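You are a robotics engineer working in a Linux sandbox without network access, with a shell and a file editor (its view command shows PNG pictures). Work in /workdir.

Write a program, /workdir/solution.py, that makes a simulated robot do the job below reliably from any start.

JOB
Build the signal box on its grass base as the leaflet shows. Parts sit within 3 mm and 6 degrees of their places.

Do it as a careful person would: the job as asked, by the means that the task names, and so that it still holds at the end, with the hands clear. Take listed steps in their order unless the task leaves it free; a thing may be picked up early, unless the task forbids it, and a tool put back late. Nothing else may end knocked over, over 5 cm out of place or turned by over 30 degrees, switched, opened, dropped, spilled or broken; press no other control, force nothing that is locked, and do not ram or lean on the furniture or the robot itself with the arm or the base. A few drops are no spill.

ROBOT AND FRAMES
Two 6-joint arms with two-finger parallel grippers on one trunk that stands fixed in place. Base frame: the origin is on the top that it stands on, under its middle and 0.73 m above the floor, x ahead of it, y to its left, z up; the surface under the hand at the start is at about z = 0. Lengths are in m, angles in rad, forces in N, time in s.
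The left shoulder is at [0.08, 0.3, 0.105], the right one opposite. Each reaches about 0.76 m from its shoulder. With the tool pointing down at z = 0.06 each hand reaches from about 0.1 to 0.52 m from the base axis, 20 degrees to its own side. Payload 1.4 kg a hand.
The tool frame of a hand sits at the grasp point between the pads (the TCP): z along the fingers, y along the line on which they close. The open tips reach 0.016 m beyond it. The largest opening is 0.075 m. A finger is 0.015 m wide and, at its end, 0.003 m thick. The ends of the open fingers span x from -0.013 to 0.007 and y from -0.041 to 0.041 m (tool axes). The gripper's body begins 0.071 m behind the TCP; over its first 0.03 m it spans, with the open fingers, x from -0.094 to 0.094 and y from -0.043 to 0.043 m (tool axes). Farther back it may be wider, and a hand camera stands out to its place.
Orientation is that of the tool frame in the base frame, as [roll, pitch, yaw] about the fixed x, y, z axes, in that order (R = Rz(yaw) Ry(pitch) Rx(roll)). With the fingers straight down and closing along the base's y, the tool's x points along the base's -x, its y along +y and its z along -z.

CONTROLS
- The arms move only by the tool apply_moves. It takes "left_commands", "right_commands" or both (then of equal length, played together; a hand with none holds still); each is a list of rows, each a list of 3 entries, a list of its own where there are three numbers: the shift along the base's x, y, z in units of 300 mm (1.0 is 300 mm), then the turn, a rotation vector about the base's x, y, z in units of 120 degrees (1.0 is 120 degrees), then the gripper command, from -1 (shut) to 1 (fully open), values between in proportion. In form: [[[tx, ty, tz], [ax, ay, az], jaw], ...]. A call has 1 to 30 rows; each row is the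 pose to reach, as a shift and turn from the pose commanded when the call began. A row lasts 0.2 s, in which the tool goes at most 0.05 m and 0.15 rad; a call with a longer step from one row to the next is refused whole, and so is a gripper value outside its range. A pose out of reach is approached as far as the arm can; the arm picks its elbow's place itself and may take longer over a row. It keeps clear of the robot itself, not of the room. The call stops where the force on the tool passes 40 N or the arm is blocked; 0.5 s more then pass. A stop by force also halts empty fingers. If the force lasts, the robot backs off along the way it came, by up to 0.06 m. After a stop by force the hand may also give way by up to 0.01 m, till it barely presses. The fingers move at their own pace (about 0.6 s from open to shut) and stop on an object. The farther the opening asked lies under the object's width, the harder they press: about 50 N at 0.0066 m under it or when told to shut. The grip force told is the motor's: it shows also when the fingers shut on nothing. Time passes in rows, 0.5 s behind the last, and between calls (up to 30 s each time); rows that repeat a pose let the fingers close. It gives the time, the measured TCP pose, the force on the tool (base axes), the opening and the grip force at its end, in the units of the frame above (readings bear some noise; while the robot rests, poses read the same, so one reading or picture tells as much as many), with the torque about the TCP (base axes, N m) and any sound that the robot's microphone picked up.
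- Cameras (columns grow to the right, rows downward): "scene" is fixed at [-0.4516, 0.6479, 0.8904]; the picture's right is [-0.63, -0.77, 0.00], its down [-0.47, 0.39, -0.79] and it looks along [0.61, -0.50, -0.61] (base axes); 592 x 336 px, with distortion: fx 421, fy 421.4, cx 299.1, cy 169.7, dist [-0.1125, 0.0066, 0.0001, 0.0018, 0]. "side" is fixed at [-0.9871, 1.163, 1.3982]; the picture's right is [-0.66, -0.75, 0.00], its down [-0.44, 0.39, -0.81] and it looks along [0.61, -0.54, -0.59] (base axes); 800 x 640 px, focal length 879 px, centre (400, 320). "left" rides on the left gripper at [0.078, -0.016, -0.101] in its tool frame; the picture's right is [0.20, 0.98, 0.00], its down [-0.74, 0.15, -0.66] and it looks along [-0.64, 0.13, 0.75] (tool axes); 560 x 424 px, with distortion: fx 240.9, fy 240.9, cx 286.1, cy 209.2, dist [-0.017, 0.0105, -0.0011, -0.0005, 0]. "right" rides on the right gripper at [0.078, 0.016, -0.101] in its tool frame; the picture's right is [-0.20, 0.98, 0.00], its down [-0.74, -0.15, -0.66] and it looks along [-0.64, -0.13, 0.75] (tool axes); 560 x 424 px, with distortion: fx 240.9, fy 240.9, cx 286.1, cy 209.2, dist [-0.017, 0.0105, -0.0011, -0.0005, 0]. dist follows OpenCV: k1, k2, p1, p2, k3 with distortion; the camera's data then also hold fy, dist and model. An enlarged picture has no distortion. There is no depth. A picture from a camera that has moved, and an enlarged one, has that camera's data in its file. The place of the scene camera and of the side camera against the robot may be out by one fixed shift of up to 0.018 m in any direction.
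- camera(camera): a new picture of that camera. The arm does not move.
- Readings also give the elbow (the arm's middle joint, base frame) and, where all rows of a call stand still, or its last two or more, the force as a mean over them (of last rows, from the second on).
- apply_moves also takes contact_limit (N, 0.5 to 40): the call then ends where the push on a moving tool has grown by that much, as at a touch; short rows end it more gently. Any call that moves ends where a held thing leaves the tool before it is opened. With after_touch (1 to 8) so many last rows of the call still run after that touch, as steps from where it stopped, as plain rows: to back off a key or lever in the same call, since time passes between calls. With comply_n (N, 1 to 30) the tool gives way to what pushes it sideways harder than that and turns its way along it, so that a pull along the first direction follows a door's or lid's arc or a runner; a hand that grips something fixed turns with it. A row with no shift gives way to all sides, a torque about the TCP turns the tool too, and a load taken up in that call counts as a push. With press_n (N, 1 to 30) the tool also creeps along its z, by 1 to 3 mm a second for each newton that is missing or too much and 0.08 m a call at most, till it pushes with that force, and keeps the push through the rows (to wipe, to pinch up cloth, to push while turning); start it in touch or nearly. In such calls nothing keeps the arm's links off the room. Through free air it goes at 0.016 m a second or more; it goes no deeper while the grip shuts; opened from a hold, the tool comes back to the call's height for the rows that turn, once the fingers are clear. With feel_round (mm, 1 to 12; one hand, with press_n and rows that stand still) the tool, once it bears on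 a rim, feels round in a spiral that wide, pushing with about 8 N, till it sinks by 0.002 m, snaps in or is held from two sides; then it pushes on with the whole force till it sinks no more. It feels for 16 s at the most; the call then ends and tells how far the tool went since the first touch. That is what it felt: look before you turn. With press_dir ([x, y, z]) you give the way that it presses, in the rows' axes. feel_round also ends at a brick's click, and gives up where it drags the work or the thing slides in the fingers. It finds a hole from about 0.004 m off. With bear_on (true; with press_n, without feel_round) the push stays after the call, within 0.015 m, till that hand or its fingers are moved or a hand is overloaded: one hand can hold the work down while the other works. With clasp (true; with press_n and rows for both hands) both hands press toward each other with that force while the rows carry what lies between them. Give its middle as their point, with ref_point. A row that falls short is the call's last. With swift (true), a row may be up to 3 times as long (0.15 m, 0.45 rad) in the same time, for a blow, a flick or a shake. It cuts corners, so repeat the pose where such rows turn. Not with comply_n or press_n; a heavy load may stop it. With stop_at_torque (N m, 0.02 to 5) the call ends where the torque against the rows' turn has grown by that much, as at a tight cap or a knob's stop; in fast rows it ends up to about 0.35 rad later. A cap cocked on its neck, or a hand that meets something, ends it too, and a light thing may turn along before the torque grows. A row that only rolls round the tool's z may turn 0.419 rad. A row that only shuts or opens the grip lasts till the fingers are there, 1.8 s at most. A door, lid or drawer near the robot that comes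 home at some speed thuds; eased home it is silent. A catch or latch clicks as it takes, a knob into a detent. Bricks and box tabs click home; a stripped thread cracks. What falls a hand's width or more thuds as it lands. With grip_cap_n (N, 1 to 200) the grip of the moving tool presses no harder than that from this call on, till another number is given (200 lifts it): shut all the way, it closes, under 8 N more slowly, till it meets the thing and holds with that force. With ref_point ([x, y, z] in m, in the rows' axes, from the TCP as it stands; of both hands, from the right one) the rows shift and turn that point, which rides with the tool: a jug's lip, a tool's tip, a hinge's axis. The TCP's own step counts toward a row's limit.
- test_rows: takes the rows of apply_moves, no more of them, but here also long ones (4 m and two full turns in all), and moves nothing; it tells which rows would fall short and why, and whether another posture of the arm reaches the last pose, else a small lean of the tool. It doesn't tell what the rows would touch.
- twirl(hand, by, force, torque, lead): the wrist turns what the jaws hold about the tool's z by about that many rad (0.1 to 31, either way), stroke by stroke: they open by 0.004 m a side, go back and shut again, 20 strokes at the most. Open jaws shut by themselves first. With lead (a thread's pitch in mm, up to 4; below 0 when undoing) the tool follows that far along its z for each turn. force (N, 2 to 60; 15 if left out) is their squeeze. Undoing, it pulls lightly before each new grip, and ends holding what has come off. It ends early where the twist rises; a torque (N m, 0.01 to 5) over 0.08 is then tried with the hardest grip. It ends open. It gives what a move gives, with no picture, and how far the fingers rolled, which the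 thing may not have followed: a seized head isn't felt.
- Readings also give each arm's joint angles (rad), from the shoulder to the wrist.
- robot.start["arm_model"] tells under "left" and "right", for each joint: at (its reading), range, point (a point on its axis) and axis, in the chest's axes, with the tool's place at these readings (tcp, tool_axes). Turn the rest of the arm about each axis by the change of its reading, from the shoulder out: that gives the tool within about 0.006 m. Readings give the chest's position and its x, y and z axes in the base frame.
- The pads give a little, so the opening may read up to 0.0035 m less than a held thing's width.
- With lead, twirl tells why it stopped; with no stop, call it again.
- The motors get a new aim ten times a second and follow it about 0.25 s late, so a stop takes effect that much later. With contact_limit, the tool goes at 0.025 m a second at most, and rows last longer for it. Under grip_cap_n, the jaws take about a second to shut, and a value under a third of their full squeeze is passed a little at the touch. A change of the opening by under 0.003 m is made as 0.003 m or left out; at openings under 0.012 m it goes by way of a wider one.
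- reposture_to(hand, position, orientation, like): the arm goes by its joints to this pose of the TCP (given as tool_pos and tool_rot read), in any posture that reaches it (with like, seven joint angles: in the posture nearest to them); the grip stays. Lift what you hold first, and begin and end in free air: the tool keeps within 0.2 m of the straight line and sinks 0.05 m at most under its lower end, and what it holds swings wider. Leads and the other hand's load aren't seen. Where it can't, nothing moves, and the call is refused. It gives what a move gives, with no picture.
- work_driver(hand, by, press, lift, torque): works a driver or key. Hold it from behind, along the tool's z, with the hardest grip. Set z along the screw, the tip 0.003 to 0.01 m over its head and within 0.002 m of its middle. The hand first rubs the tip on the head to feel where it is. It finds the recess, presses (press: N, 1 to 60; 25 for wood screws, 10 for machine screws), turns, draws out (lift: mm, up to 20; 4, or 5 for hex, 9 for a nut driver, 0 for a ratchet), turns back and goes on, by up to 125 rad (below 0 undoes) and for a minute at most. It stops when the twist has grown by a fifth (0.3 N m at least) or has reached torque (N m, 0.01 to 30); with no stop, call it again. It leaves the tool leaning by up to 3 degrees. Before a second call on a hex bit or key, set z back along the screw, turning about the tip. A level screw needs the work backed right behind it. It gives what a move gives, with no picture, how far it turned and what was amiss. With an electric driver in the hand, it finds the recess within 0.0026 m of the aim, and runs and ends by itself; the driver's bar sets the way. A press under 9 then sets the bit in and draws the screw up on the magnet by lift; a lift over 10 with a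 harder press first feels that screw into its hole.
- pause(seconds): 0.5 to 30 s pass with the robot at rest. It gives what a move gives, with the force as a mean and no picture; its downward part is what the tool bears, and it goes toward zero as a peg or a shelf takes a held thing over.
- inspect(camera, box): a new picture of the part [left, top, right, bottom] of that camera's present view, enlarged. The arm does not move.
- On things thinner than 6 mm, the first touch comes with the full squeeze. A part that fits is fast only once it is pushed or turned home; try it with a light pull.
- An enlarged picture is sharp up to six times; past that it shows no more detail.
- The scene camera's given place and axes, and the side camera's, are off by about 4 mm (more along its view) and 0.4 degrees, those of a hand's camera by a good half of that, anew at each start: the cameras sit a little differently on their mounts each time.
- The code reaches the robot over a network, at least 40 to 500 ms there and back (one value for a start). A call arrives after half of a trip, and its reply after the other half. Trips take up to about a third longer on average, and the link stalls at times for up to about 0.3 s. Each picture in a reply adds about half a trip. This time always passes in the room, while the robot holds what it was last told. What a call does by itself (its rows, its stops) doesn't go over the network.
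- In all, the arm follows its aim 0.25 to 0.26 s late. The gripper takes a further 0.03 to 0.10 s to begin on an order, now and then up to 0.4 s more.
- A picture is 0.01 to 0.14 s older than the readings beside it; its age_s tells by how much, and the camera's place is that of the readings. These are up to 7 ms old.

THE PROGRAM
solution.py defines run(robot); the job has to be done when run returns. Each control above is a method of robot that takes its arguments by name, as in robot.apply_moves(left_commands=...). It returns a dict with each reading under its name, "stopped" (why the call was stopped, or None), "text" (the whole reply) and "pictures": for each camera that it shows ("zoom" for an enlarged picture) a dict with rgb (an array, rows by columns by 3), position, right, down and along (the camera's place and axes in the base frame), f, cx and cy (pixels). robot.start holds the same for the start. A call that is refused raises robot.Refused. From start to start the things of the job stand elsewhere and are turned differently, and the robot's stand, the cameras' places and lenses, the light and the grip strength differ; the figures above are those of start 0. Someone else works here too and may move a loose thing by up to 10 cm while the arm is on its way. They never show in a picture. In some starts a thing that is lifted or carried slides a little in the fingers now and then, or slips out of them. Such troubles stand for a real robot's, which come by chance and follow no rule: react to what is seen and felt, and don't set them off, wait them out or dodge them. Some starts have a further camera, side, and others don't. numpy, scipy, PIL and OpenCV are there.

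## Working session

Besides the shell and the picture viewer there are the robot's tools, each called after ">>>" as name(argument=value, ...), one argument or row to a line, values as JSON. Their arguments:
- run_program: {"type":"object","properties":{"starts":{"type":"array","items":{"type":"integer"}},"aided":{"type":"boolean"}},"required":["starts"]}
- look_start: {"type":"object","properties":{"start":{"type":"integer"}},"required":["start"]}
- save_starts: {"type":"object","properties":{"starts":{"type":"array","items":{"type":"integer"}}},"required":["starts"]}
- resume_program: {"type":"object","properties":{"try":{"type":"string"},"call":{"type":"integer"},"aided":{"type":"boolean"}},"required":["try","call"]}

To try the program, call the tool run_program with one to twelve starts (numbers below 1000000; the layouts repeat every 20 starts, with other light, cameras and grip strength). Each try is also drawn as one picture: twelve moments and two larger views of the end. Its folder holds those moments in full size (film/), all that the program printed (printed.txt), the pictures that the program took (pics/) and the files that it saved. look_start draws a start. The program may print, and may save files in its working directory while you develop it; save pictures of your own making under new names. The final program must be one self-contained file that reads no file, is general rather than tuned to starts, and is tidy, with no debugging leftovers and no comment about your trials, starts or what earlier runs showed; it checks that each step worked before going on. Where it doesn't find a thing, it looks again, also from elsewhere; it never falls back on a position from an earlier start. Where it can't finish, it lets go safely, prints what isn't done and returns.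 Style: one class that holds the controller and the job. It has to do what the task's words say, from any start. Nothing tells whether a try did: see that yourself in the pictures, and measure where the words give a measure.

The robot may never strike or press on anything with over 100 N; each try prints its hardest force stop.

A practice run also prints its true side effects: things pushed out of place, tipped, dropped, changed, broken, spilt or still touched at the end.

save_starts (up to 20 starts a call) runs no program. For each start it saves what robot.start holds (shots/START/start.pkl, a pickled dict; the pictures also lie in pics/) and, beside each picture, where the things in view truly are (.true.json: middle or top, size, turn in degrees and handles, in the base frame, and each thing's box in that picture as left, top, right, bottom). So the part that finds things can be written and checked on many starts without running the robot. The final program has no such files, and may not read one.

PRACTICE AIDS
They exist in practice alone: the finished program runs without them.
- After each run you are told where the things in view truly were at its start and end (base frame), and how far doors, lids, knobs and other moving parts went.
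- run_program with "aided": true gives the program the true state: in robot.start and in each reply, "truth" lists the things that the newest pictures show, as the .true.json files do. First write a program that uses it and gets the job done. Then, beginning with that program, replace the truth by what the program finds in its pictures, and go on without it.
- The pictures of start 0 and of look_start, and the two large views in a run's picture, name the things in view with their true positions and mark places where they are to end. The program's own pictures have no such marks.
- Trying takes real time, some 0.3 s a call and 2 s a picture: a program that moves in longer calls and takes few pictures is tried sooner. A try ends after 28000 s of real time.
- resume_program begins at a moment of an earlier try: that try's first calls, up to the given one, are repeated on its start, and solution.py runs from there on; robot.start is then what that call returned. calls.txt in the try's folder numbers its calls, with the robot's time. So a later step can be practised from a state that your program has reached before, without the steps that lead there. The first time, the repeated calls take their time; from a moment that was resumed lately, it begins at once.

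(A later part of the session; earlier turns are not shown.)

```bash
cd /workdir; diff <(cat /tmp/src_before_wrap/*.py) <(cat src/*.py) | grep '^>' | cut -c3- | head -260
```

```text
    return [piece([(x + r * np.cos(a), y + r * np.sin(a), z) for r in radii for z in zs for a in angles[i:i + 2]],
                  paint)
    return SimpleNamespace(planes=planes, paints=paints, corners=corners, box=box_corners,
                           probes=np.unique(probes.round(5), axis=0),
        hits = np.flatnonzero((entry > 3 * MM) & (entry < depth[ray])
                              & (entry < np.where(slope > 0, reach, np.inf).min(1)))
    return [pinch((0, 0, z), (np.cos(a), np.sin(a), 0), width, cost) for z in heights
            for a in np.arange(count) * np.pi / count]
                       + kerb(79.7, -9, 11.7, 43.8, 4, (16, 19.8), "stone")
                       + ring(-82.6, -22.2, (10.8, 13.7), (16, 21), "stone"),
                       + [box((64, 95.5), (-57, 39), (16, 20), "stone"),
                          box((-96, -69), (-36, -8.5), (16, 21), "stone")])
                       pinches_round((13, 17, 21), 19.4, 12) + [pinch((0, 0, 13), Z, 26, 1)], at(-82.6, -22.2, 16),
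                       entry=5, turns=24,
    parapet = [piece([(x, y, z) for x in (6, 11) for y, z in ((-43, 0), (43, 0), (43, 78), (15, 78), (-43, 21))],
                     "brick", "stone")]
    steps = [box((-11, 6), (-43 + 6.4 * i, -43 + 6.4 * (i + 1) if i < 9 else 43), (0, 6.2 * (i + 1)), "brick", "stone")
             for i in range(10)]
    flight = [piece([(x, y, z) for x in (-11, 6) for y, z in ((-43, 0), (43, 0), (43, 62), (14.6, 62), (-43, 6.2))],
                    "brick")]
                         [pinch((0, y, z), X, 22) for y, z in ((8, 38), (16, 46), (24, 46))]
                         + [pinch((8.5, y, 70), X, 5, 1) for y in (20, 28)]
    kit["floor"] = part(deck + kerb(-8, -17, 28.4, 7.4, 3.2, (13, 16), "slate")
                        + ring(36, 14.1, (8.6, 11.6), (13, 16.7), "slate"),
                        deck + [box((-40, 24), (-28, -6), (12, 16), "slate"),
                                box((24.5, 47.5), (2.5, 25.5), (12, 17), "slate")],
    kit["stove"] = part([lathe([(7.7, 0), (7.7, 19.8), (6.2, 21.8)], "black"),
                         lathe([(2.4, 21.8), (2.4, 33)], "black", 12)], None,
                        pinches_round((12,), 15, 12) + pinches_round((27,), 4.8, 12, 6), at(36, 14.1, 13), entry=4,
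                        turns=24, lies=sides[:1], on="floor")
                         [pinch((0, 0, 9), Y, 14), pinch((0, 0, 7), X, 56, 4)], at(-8, -17, 13), entry=4, turns=2,
                         lies=sides[:1], on="floor")
    bars = [box((x - 1, x + 1), (s * 36.2, s * 37.8), (15, 39), "green") for x in np.arange(-2, 3) * 19.4
            for s in (1, -1)]
                        + corner_boxes((57.9, 62.2), (33.9, 38.2), (0, 44.1), "green")
                        + corner_boxes((60.2, 61.8), (10, 12), (15, 39), "green")
                        box(both(18), both(7), (26, 39.4), "cream")] + kerb(36, 0, 7.5, 7.5, 3.2, (26, 32), "slate"),
                       None,
    kit["chimney"] = part([box(both(7), both(7), (0, 28), "brick", "red"), lathe([(4.3, 28), (3.7, 38)], "clay", 12)],
                          None,
                          pinches_round((15, 21), 14, 2) + pinches_round((25,), 14, 2, 1)
                          + pinches_round((33,), 8.3, 4, 2), at(36, 0, 26), entry=6, turns=4, lies=sides[:1], on="roof")
                  [((-155, -120, 8), (-155, 120, 8), (1, 0, 0))]
                  + [((-150, 125 * s, 8), (130, 125 * s, 8), (0, -s, 0)) for s in both(1)])
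    columns = [[(60 + 40 * np.cos(a), y + 40 * np.sin(a), z) for z in (60, 0, 145) for a in np.arange(8) * np.pi / 4]
               for y in both(300)]
    return {"wall board": board, "roof board": board, "leaflet": leaflet,
            "feet": part(plates + columns, shunned + columns)}
        maps = cv2.initUndistortRectifyMap(lens, np.array(picture["dist"], float), None, ideal, rgb.shape[1::-1],
                                           cv2.CV_32FC1)
    return (px[..., 0] > border) & (px[..., 1] > border) & (px[..., 0] < view.size[0] - 1
                                                            - border) & (px[..., 1] < view.size[1] - 1 - border)
    shown = np.where(edge.smooth, facing[:, 0] != facing[:, 1],
                     facing.any(1)) & (seen[:, 2] > 0.02) & within(view, px, 5)
    broken = ((normal[:, a] * normal[:, b]).sum(1) < 0.8) | (np.abs(np.minimum(depth[:, a], 9)
                                                                    - np.minimum(depth[:, b], 9)) > 3 * MM)
        twists = np.r_[best, best[rng.integers(len(best), size=count)] + scale * rng.normal(size=(count, 6))
                       @ scatter.T]
        score = 150 * odds(view, moved,
                           paints).mean(1) - 0.5 * (((twists + offset) @ stiffness) * (twists + offset)).sum(1)
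    strength = (peak >= np.maximum(before, after)) * peak / (peak + np.clip(0.2 * norm(profile.mean(1)), 8,
                                                                            30)[:, None])
    (depths, _, paints, _), (outsides, indices, _,
                             _) = (map(np.array, zip(*(cast([(shape, T)] + view.around, rays) for T in poses)))
    points = np.array([[(x, 0, z + beside) for x in np.linspace(-20, 20, 15) for z in thing.courses]
                       for beside in (0, -1.3, 1.3)]) * MM
    rest = pose(-np.r_[carry(rest, thing.skin.points[used]).mean(0)[:2],
                       carry(rest, thing.solid.probes)[:, 2].min()]) @ rest
        return total - 1e6 * (np.maximum(corners[..., 0].max(1) - FRONT, 0)
                              + np.maximum(-corners[..., 2].min(1) - 0.006, 0))
        spots = np.c_[np.zeros((len(rays), 2)), highest * rng.random(len(rays)) ** 3,
                      rng.uniform(-np.pi, np.pi, len(rays)),
        steps = rng.normal(size=(len(spots), 28, 6)) * (step, step, min(step, highest / 6), turn, turn * bool(lean),
                                                        turn * bool(lean))
        steps[:, 4:10, :2] = np.c_[np.cos(spots[:, 3]),
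                                   np.sin(spots[:, 3])][:, None] * rng.normal(size=(len(spots), 6, 1)) * size / 2
ARM_DEVIATIONS = np.r_[np.array([8, 4, 2.5]) * MM, np.array([0.3, 0.3, 0.3, 0.6, 0.7, 0.8, 2.5, 2, 2]) * DEG,
                       [0.03] * 6, PLAY]
                  *[(2, -40, 0, z, 45) for z in (50, 100, 150, 200)], (3, 0, 0, 0, 48), (3, -45, 0, 70, 45),
                  (4, 0, 0, 0, 42),
                  (6, -44, 0, -120, 45), (6, -65, 0, -85, 60), (6, -15, 0, -85, 60), (6, 78, 0, -115, 42),
                  (6, -15, 0, -25, 50)])
    camera = piece([(x, side + y, z) for y in both(22)
                    for x, z in ((64, -110), (92, -84), (116, -110), (86, -140), (0, -112), (0, -140))], "robot")
    return shown * np.clip(0.33 / ranges, 0, 1) ** 2 * np.clip(1.5 * sights[..., 2] / ranges, 0,
                                                               1), sights / ranges[..., None]
            free = np.minimum(*(gap(gripper("left", round(pinch_.width / MM) + extra), tools, thing.solid, np.eye(4))
                                for extra in (4, 8))) > MM
            found.append((tools[free], np.full(free.sum(), pinch_.width),
                          pinch_.cost + ((14 - depths[free]) / 10) ** 3))
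COVERS = {"floor": ("short wall", "long wall", "door wall", "window wall"), "cabin": ("floor", "stove", "levers"),
          "roof": ("cabin",)}
        blocks = {**dict.fromkeys(HANDS, np.diag(ARM_DEVIATIONS ** 2)),
                  **dict.fromkeys(EYE.values(), spread(1.5, 0.25)),
        return pose(self.reading[hand + "_tool_pos"],
                    Rotation.from_euler("xyz", self.reading[hand + "_tool_rot"]).as_rotvec())
        noise = about(pose(thing.middle, twist_of(inv(T))[3:]),
                      spread((0.25, 0.25, 0.3 + 0.1 * view.f / norm(edge.px.std(0))), 0.15))
                 for T in [T for T in guesses(thing, rest, views, self.rng, highest, lean)
                           if self.fits_in(name, T)][:4]]
        doubt = spread((30, 30, 0.3),
                       (0.1, 0.1, 10)) if name == "base" else spread(4, (lean, lean, 0.2 / norm(thing.half)))
            account(view, *([entry for entry, bears in zip(view.around, bearing) if bears == side]
                            for side in (False, True)), self.sides)
        points = self.rng.uniform((0.08, self.sides[0] + 0.06, 0.015), (FRONT - 0.03, self.sides[1] - 0.06, 0.015),
                                  (1500, 3))
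        scores, poses = map(np.array, zip(*(self.likeness(name, self.where(name) @ way, self.views, 6, 2)
                                            for way in thing.ways)))
        fits = [align(view, [(thing, inv(view.camera) @ poses[0])] + view.around,
                      about(pose(thing.middle), spread(3, 1)), self.rng) for view in self.views]
            votes = [marks(view, thing, fit.pose @ thing.ways)
                     for view, fit in zip(self.views, fits) if fit and fit.quality > SURE]
        self.views.sort(key=lambda view: -(view.free & (self.table[view.cells.ravel(),
                                                                   PAINT["grass"]] > 1)).sum() / view.f ** 2)
        tallest = max(carry(self.where(n), self.things[n].box)[:, 2].max()
                      for n in self.kit if name in (n, self.parent[n]))
        gaps = [ball_gap(spheres[:, 2:], np.r_[others, MAST]) - 0.01,
                ball_gap(spheres[:, 14:17], spheres[:, 2:6]) + 0.01,
        for points, radius in [(middles, radii)] + [(carry(poses, shape.corners.reshape(-1, 3)
                                                           if shape is not movers[0][0] else shape.probes), 0)
            fences = [z - self.ground, 0.9 * (np.minimum(self.front + 0.4 * z, BACK_WALL) - x),
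                      y - self.sides[0] - 0.03, self.sides[1] + 0.15 - y]
        return {hand + "_commands": [[((T[:3, 3] - start[:3, 3]) / 0.3).tolist(),
                                      (twist_of(T @ inv(start))[3:] / (120 * DEG)).tolist(),
            path = np.concatenate([np.linspace(a, b, 2 + int(norm((b - a) * (3, 3, 2, 2, 1, 1)) / 0.15))
                                   for a, b in zip(corners, corners[1:])])
            needed = np.minimum(0.004 + 0.016 * easing,
                                (clear + 0.15 * easing * norm(tips[:, None] - tips[[0, -1]])).min(1))
                   @ pose(np.outer(self.rng.uniform(near, far, count), (0, 0, -1)),
                          self.rng.uniform((-0.45, -0.35, 0), (-0.25, 0.35, 0), (count, 3))))
        shown *= nearness(self.things["feet"],
                          points + np.array([-0.02, 0.03, 0.07, 0.12])[:, None, None, None] * sights).min(0) > 0
        path = self.solve(hand, np.concatenate([a @ nudge(np.linspace(0, 1, 8)[:, None] * twist_of(inv(a) @ b))
                                                for a, b in zip(stops, stops[1:])]))
        points = carry(self.pose[load],
                       self.things[load].box) if load else np.array([(0, y, 0.016) for y in both(0.02)])
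        return heights[np.cumprod(leeway(self.solve(hand, raised(tool, heights))) > 0).sum()
                       - 1] if leeway(self.solve(hand, tool)) > 0 else 0
        self.reach(hand, raised(tool, np.clip(0.055 - tool[2, 3], 0, min(height, 0.02))),
                   off_foot(raised(tool, height)), pace=0.007)
        rests = np.array([(swing * side, *bends, 1.3, 0, 0) for bends in ((-0.45, 1.6), (-0.7, 1.5))
                          for swing in (0.1, -0.1, 0.5, 0.9)])
            rests.append(max((thing.rests[1:, None] @ thing.twins).reshape(-1, 4, 4),
                             key=lambda rest: rest[2, :3] @ up))
        poses = level_poses(self.rng.uniform((0.15, -0.4, 0, -np.pi), (0.47, 0.4, 0, np.pi),
                                             (count, 4))) @ self.rng.choice(rests, count)
        on = {board: (np.abs(carry(inv(self.where(board)) @ poses, thing.box)[..., :2]) < self.things[board].half[:2]
                      - 0.015).all((1, 2))
            free &= gap(thing.solid, raised(poses, 0.015 * on.get(other, 0)), self.things[other].solid,
                        self.where(other)) > 0.012
        cost[i] = np.where(above, (np.arccos(-flat[i, 2, 2].clip(-1)) / 0.6) ** 2
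                           + (np.maximum(0.25 - slack, 0) / 0.15) ** 2, np.inf)
        return sum(4 * np.exp(-((tools - tool)[:, :3] ** 2 * (4, 4, 4, 1e4)).sum((1, 2)))
                   for by, tool in self.failed if by == hand)
        shifts, skews = np.random.default_rng(self.setbacks).uniform((3 * MM, -0.35), (5 * MM, 0.35),
                                                                     (len(costs), 2)).T * varied
        costs = costs + self.rng.exponential(0.4 * self.setbacks + 1e-3,
                                             len(costs)) + (skews / 0.3) ** 2 + varied * widths / MM
                options += [(row[goal], hand, g, goal)
                            for goal in np.argsort(row)[:4 if source is not None else 40] if row[goal] < np.inf]
                    best = SimpleNamespace(cost=cost + picking + putting, hand=hand, grasp=tools[g], skew=skews[g],
                                           width=widths[g],
            seating = costs + self.strain(hand, self.seats(name) @ tools[:, None],
                                          self.headroom(name, self.seats(name)[0])).min(1)
            onward = np.minimum(onward, (seating[usable]
                                         + self.strain(hand, spots[:, None] @ tools[usable], 0.04)).min(1))
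                first.cost += self.imagine(name, first.spot,
                                           spots[~lying]) - onward[spot] + 2 + 4 * self.stopovers * lying[spot]
            found.append(SimpleNamespace(cost=costs[g] + tight, hand=hand, grasp=tools[g], skew=0, width=widths[g],
                                         straddle=opening, meeting=None))
            firsts = ([SimpleNamespace(cost=0, hand=giver, grasp=inv(self.pose[name]), width=self.width[giver])]
                      if holder in HANDS
        poses = pose(self.rng.uniform((0.22, -0.2, 0.15), (0.45, 0.2, 0.3), (8000, 3)),
                     Rotation.random(8000, self.rng).as_rotvec())
        scene = [(self.things[n].solid, self.where(n))
                 for n in self.known() if n != name] + [(gripper(hand, round(self.width[hand] / MM)), tools[1])]
            merits.append(shown.mean()
                          * (0.3 + norm(np.cross(own, sight)) / norm(own) / norm(sight)) / norm(sight) ** 0.5)
            if self.reach(hand, raised(goal, max(height - 0.015, -3 * MM)) @ inv(self.pose[name]), pace=0.002,
                          contact_limit=force) or height < 0.012:
            if centred and self.above(name, goal()) < (min((2.2 + 0.5 * attempt) * MM, entry - 1.5 * MM) if entry
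                                                       else (4.5 + 1.5 * attempt) * MM):
        return any(norm(m[:3] * (1, 1, 0.8)) < 2.5 * MM and norm(m[3:5 if self.things[name].round else 6]) < 4.5 * DEG
                   for m in miss)
```

```bash
cd /workdir; cp /tmp/src_before_wrap/*.py src/; for f in src/*.py; do awk -v f=$f 'length>130 && length<=135 {print f":"FNR": "$0}' $f; done; cat dev/ed.py; cat dev/rp.py dev/fake.py dev/ck.py | head -90
```

```text
src/b_geo.py:49:     return SimpleNamespace(planes=planes, paints=paints, corners=corners, box=box_corners, probes=np.unique(probes.round(5), axis=0),
src/c_parts.py:63:                        pinches_round((13, 17, 21), 19.4, 12) + [pinch((0, 0, 13), Z, 26, 1)], at(-82.6, -22.2, 16), entry=5, turns=24,
src/c_parts.py:66:     parapet = [piece([(x, y, z) for x in (6, 11) for y, z in ((-43, 0), (43, 0), (43, 78), (15, 78), (-43, 21))], "brick", "stone")]
src/c_parts.py:81:     kit["floor"] = part(deck + kerb(-8, -17, 28.4, 7.4, 3.2, (13, 16), "slate") + ring(36, 14.1, (8.6, 11.6), (13, 16.7), "slate"),
src/c_parts.py:85:     kit["stove"] = part([lathe([(7.7, 0), (7.7, 19.8), (6.2, 21.8)], "black"), lathe([(2.4, 21.8), (2.4, 33)], "black", 12)], None,
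src/d_vis.py:83:     broken = ((normal[:, a] * normal[:, b]).sum(1) < 0.8) | (np.abs(np.minimum(depth[:, a], 9) - np.minimum(depth[:, b], 9)) > 3 * MM)
src/d_vis.py:199:     (depths, _, paints, _), (outsides, indices, _, _) = (map(np.array, zip(*(cast([(shape, T)] + view.around, rays) for T in poses)))
src/d_vis.py:261:         steps = rng.normal(size=(len(spots), 28, 6)) * (step, step, min(step, highest / 6), turn, turn * bool(lean), turn * bool(lean))
src/d_vis.py:263:         steps[:, 4:10, :2] = np.c_[np.cos(spots[:, 3]), np.sin(spots[:, 3])][:, None] * rng.normal(size=(len(spots), 6, 1)) * size / 2
src/f_job.py:12: COVERS = {"floor": ("short wall", "long wall", "door wall", "window wall"), "cabin": ("floor", "stove", "levers"), "roof": ("cabin",)}
src/f_job.py:164:         noise = about(pose(thing.middle, twist_of(inv(T))[3:]), spread((0.25, 0.25, 0.3 + 0.1 * view.f / norm(edge.px.std(0))), 0.15))
src/f_job.py:199:         """Refines a guess at a part's pose in the views that show it best. Returns the share of its edges that fit, and the pose."""
src/f_job.py:318:             votes = [marks(view, thing, fit.pose @ thing.ways) for view, fit in zip(self.views, fits) if fit and fit.quality > SURE]
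src/f_job.py:432:         """Asks the robot, once, whether it would keep clear of itself at a joint reading; it judges by the fingers as they stand."""
src/f_job.py:503:         shown *= nearness(self.things["feet"], points + np.array([-0.02, 0.03, 0.07, 0.12])[:, None, None, None] * sights).min(0) > 0
src/f_job.py:544:         self.reach(hand, raised(tool, np.clip(0.055 - tool[2, 3], 0, min(height, 0.02))), off_foot(raised(tool, height)), pace=0.007)
src/f_job.py:603:         cost[i] = np.where(above, (np.arccos(-flat[i, 2, 2].clip(-1)) / 0.6) ** 2 + (np.maximum(0.25 - slack, 0) / 0.15) ** 2, np.inf)
src/f_job.py:629:         return sum(4 * np.exp(-((tools - tool)[:, :3] ** 2 * (4, 4, 4, 1e4)).sum((1, 2))) for by, tool in self.failed if by == hand)
src/f_job.py:665:                     best = SimpleNamespace(cost=cost + picking + putting, hand=hand, grasp=tools[g], skew=skews[g], width=widths[g],
src/f_job.py:670:         """The next move on the best way to a part's seat: straight there, to a spot where it is taken anew, or to the other hand."""
src/f_job.py:687:             seating = costs + self.strain(hand, self.seats(name) @ tools[:, None], self.headroom(name, self.seats(name)[0])).min(1)
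src/f_job.py:704:         """About what it would cost to seat a part from another pose; if it lies there, it may be stood on an upright spot first."""
src/f_job.py:728:             firsts = ([SimpleNamespace(cost=0, hand=giver, grasp=inv(self.pose[name]), width=self.width[giver])] if holder in HANDS
src/f_job.py:745:         poses = pose(self.rng.uniform((0.22, -0.2, 0.15), (0.45, 0.2, 0.3), (8000, 3)), Rotation.random(8000, self.rng).as_rotvec())
src/f_job.py:920:         return any(norm(m[:3] * (1, 1, 0.8)) < 2.5 * MM and norm(m[3:5 if self.things[name].round else 6]) < 4.5 * DEG for m in miss)
def sub(p,pairs):
    p='/workdir/'+p; s=open(p).read()
    for a,b in pairs:
        assert s.count(a)==1,(p,a,s.count(a))
        s=s.replace(a,b)
    open(p,'w').write(s)
def between(p,a,b,new):
    p='/workdir/'+p; s=open(p).read(); assert s.count(a)==1,(a,s.count(a)); i=s.index(a); j=s.index(b,i) if b else len(s)
    open(p,'w').write(s[:i]+new+s[j:])
from lib import *
class Done(Exception): pass
class Replay:
    class Refused(Exception): pass
    def __init__(s,run):
        s.R=rec(run); s.start=s.R['start']; s.i=0; s.stop=len(s.R['log'])
    def __getattr__(s,name):
        def call(**k):
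            if s.i>=s.stop: raise Done()
            n,kk,r=s.R['log'][s.i]
            if n!=name: raise Done('diverged at %d'%s.i)
            s.i+=1; return r
        return call
def surveyed(run):
    """a builder with the views of the recorded first survey"""
    r=Replay(run); b=Builder(r); log=r.R['log']; n0=0
    first=int([l for l in open(glob.glob(f'/workdir/runs/{run}*/log.txt')[0]) if 'search' in l][0].split()[0])
    while r.i<first:
        n,k,rep=log[r.i]
        if n=='apply_moves': r.i+=1; b.take(rep)
        else: b.views.append(b.snap(k['camera'],k.get('box')))
    tr={}
    for rep in [r.start]+[x[2] for x in log[:first]]:
        for t in rep.get('truth',[]):
            if t['name'] in NAMES: tr[NAMES[t['name']]]=t
    return b,tr
def draw(b,view,scene=None,scale=1):
    im=view.image.clip(0,255).astype('u1').copy()
    for shape,T in scene or []:
        p=carry(T,shape.probes); p=p[p[:,2]>.02]
        for x,y in pixels(view,p): 
            if 0<=x<view.size[0] and 0<=y<view.size[1]: im[int(y),int(x)]=(255,0,255)
    return cv2.resize(im,None,fx=scale,fy=scale,interpolation=cv2.INTER_AREA)
from lib import *
class Fake:
    """kinematic stand-in without pictures"""
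    class Refused(Exception): pass
    def __init__(s,start): s.start=start; s.T={h:toolof(start,h) for h in HANDS}; s.n=0
    def apply_moves(s,**k):
        r={'stopped':None,'time':0}
        for h in HANDS:
            rows=k.get(h+'_commands')
            if rows:
                P=np.array([[0,0,0]]+[x[0] for x in rows])*.3; R=Rotation.from_rotvec(np.array([[0,0,0]]+[x[1] for x in rows])*120*DEG)
                assert norm(np.diff(P,axis=0)).max()<.05 and (R[1:]*R[:-1].inv()).magnitude().max()<.15
                s.T[h][:3,3]+=P[-1]; s.T[h][:3,:3]=R[-1].as_matrix()@s.T[h][:3,:3]; s.n+=len(rows); r[h+'_opening']=(rows[-1][2]+1)/2*.075
            r[h+'_tool_pos']=s.T[h][:3,3].copy(); r[h+'_tool_rot']=Rotation.from_matrix(s.T[h][:3,:3]).as_euler('xyz')
        return r
    def test_rows(s,**k): s.tests=getattr(s,'tests',0)+1; return {'text':''}
    def camera(s,camera):
        p=dict(s.start['pictures'][camera]); C=s.T[camera]@inv(toolof(s.start,camera))@frame(p['position'],p['right'],p['down'],p['along'])
        p.update(position=C[:3,3],right=C[:3,0],down=C[:3,1],along=C[:3,2]); print(camera,s.T[camera][:3,3],C[:3,3],s.n); return {'pictures':{camera:p}}
if __name__=='__main__':
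  for n in(0,1):
    t=time.time(); f=Fake(pickle.load(open(f'/workdir/shots/{n}/start.pkl','rb'))); b=Builder(f); print(time.time()-t); b.survey(); print(time.time()-t,f.T['left'][:3,3])
from fake import *
def restore(run,call):
    d=glob.glob(f'/workdir/runs/{run}*')[0]; ck=pickle.load(open(f'{d}/ck{call}.pkl','rb')); tr=ck.pop('truth')
    f=Fake(dict(ck['reading'],pictures=ck['lens'])); b=Builder(f); b.__dict__.update(ck); b.setbacks=0
    return b,{NAMES[n]:t for n,t in tr.items() if n in NAMES}
def why(b,hand,q):
    fr=true_links(hand,q[None],b.errors[hand]); sp=balls(fr); T=fr[:,-1]; G=gripper(hand,round(b.reading[hand+'_opening']/MM)); o={}
    o['other']=ball_gap(sp[:,2:],b.arm_balls(OTHER[hand],b.q[OTHER[hand]]))[0]-.01; o['mast']=ball_gap(sp[:,2:],MAST)[0]-.01; o['self']=ball_gap(sp[:,14:17],sp[:,2:6])[0]+.01; o['cam']=norm(carry(T,CAMERA_BODY[hand])-sp[:,2:6,:3]).min()-.064; o['out']=outreach(q)-.04
    for nm,(P,r) in (('arm',(sp[0,4:14,:3],sp[0,4:14,3])),('grip',(carry(T[0],G.probes),0))):
        x,y,z=P.T
        for k,v in (('ground',z-b.ground),('front',.9*(np.minimum(b.front+.4*z,BACK_WALL)-x)),('right',y-b.sides[0]),('left',b.sides[1]-y)): o[nm+k]=(v-r).min()
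    for n in b.known():
        if n!=b.load(hand):
            o[n]=min(gap(G,T,b.things[n].solid,b.where(n))[0],(nearness(b.things[n].solid,carry(inv(b.where(n)),sp[0,4:14,:3]))-sp[0,4:14,3]).min())
            if b.load(hand): o[n]=min(o[n],gap(b.things[b.load(hand)].solid,T@b.pose[b.load(hand)],b.things[n].solid,b.where(n))[0])
    return ' '.join('%s:%.0f'%(k,o[k]*1000) for k in sorted(o,key=o.get)[:3])
```

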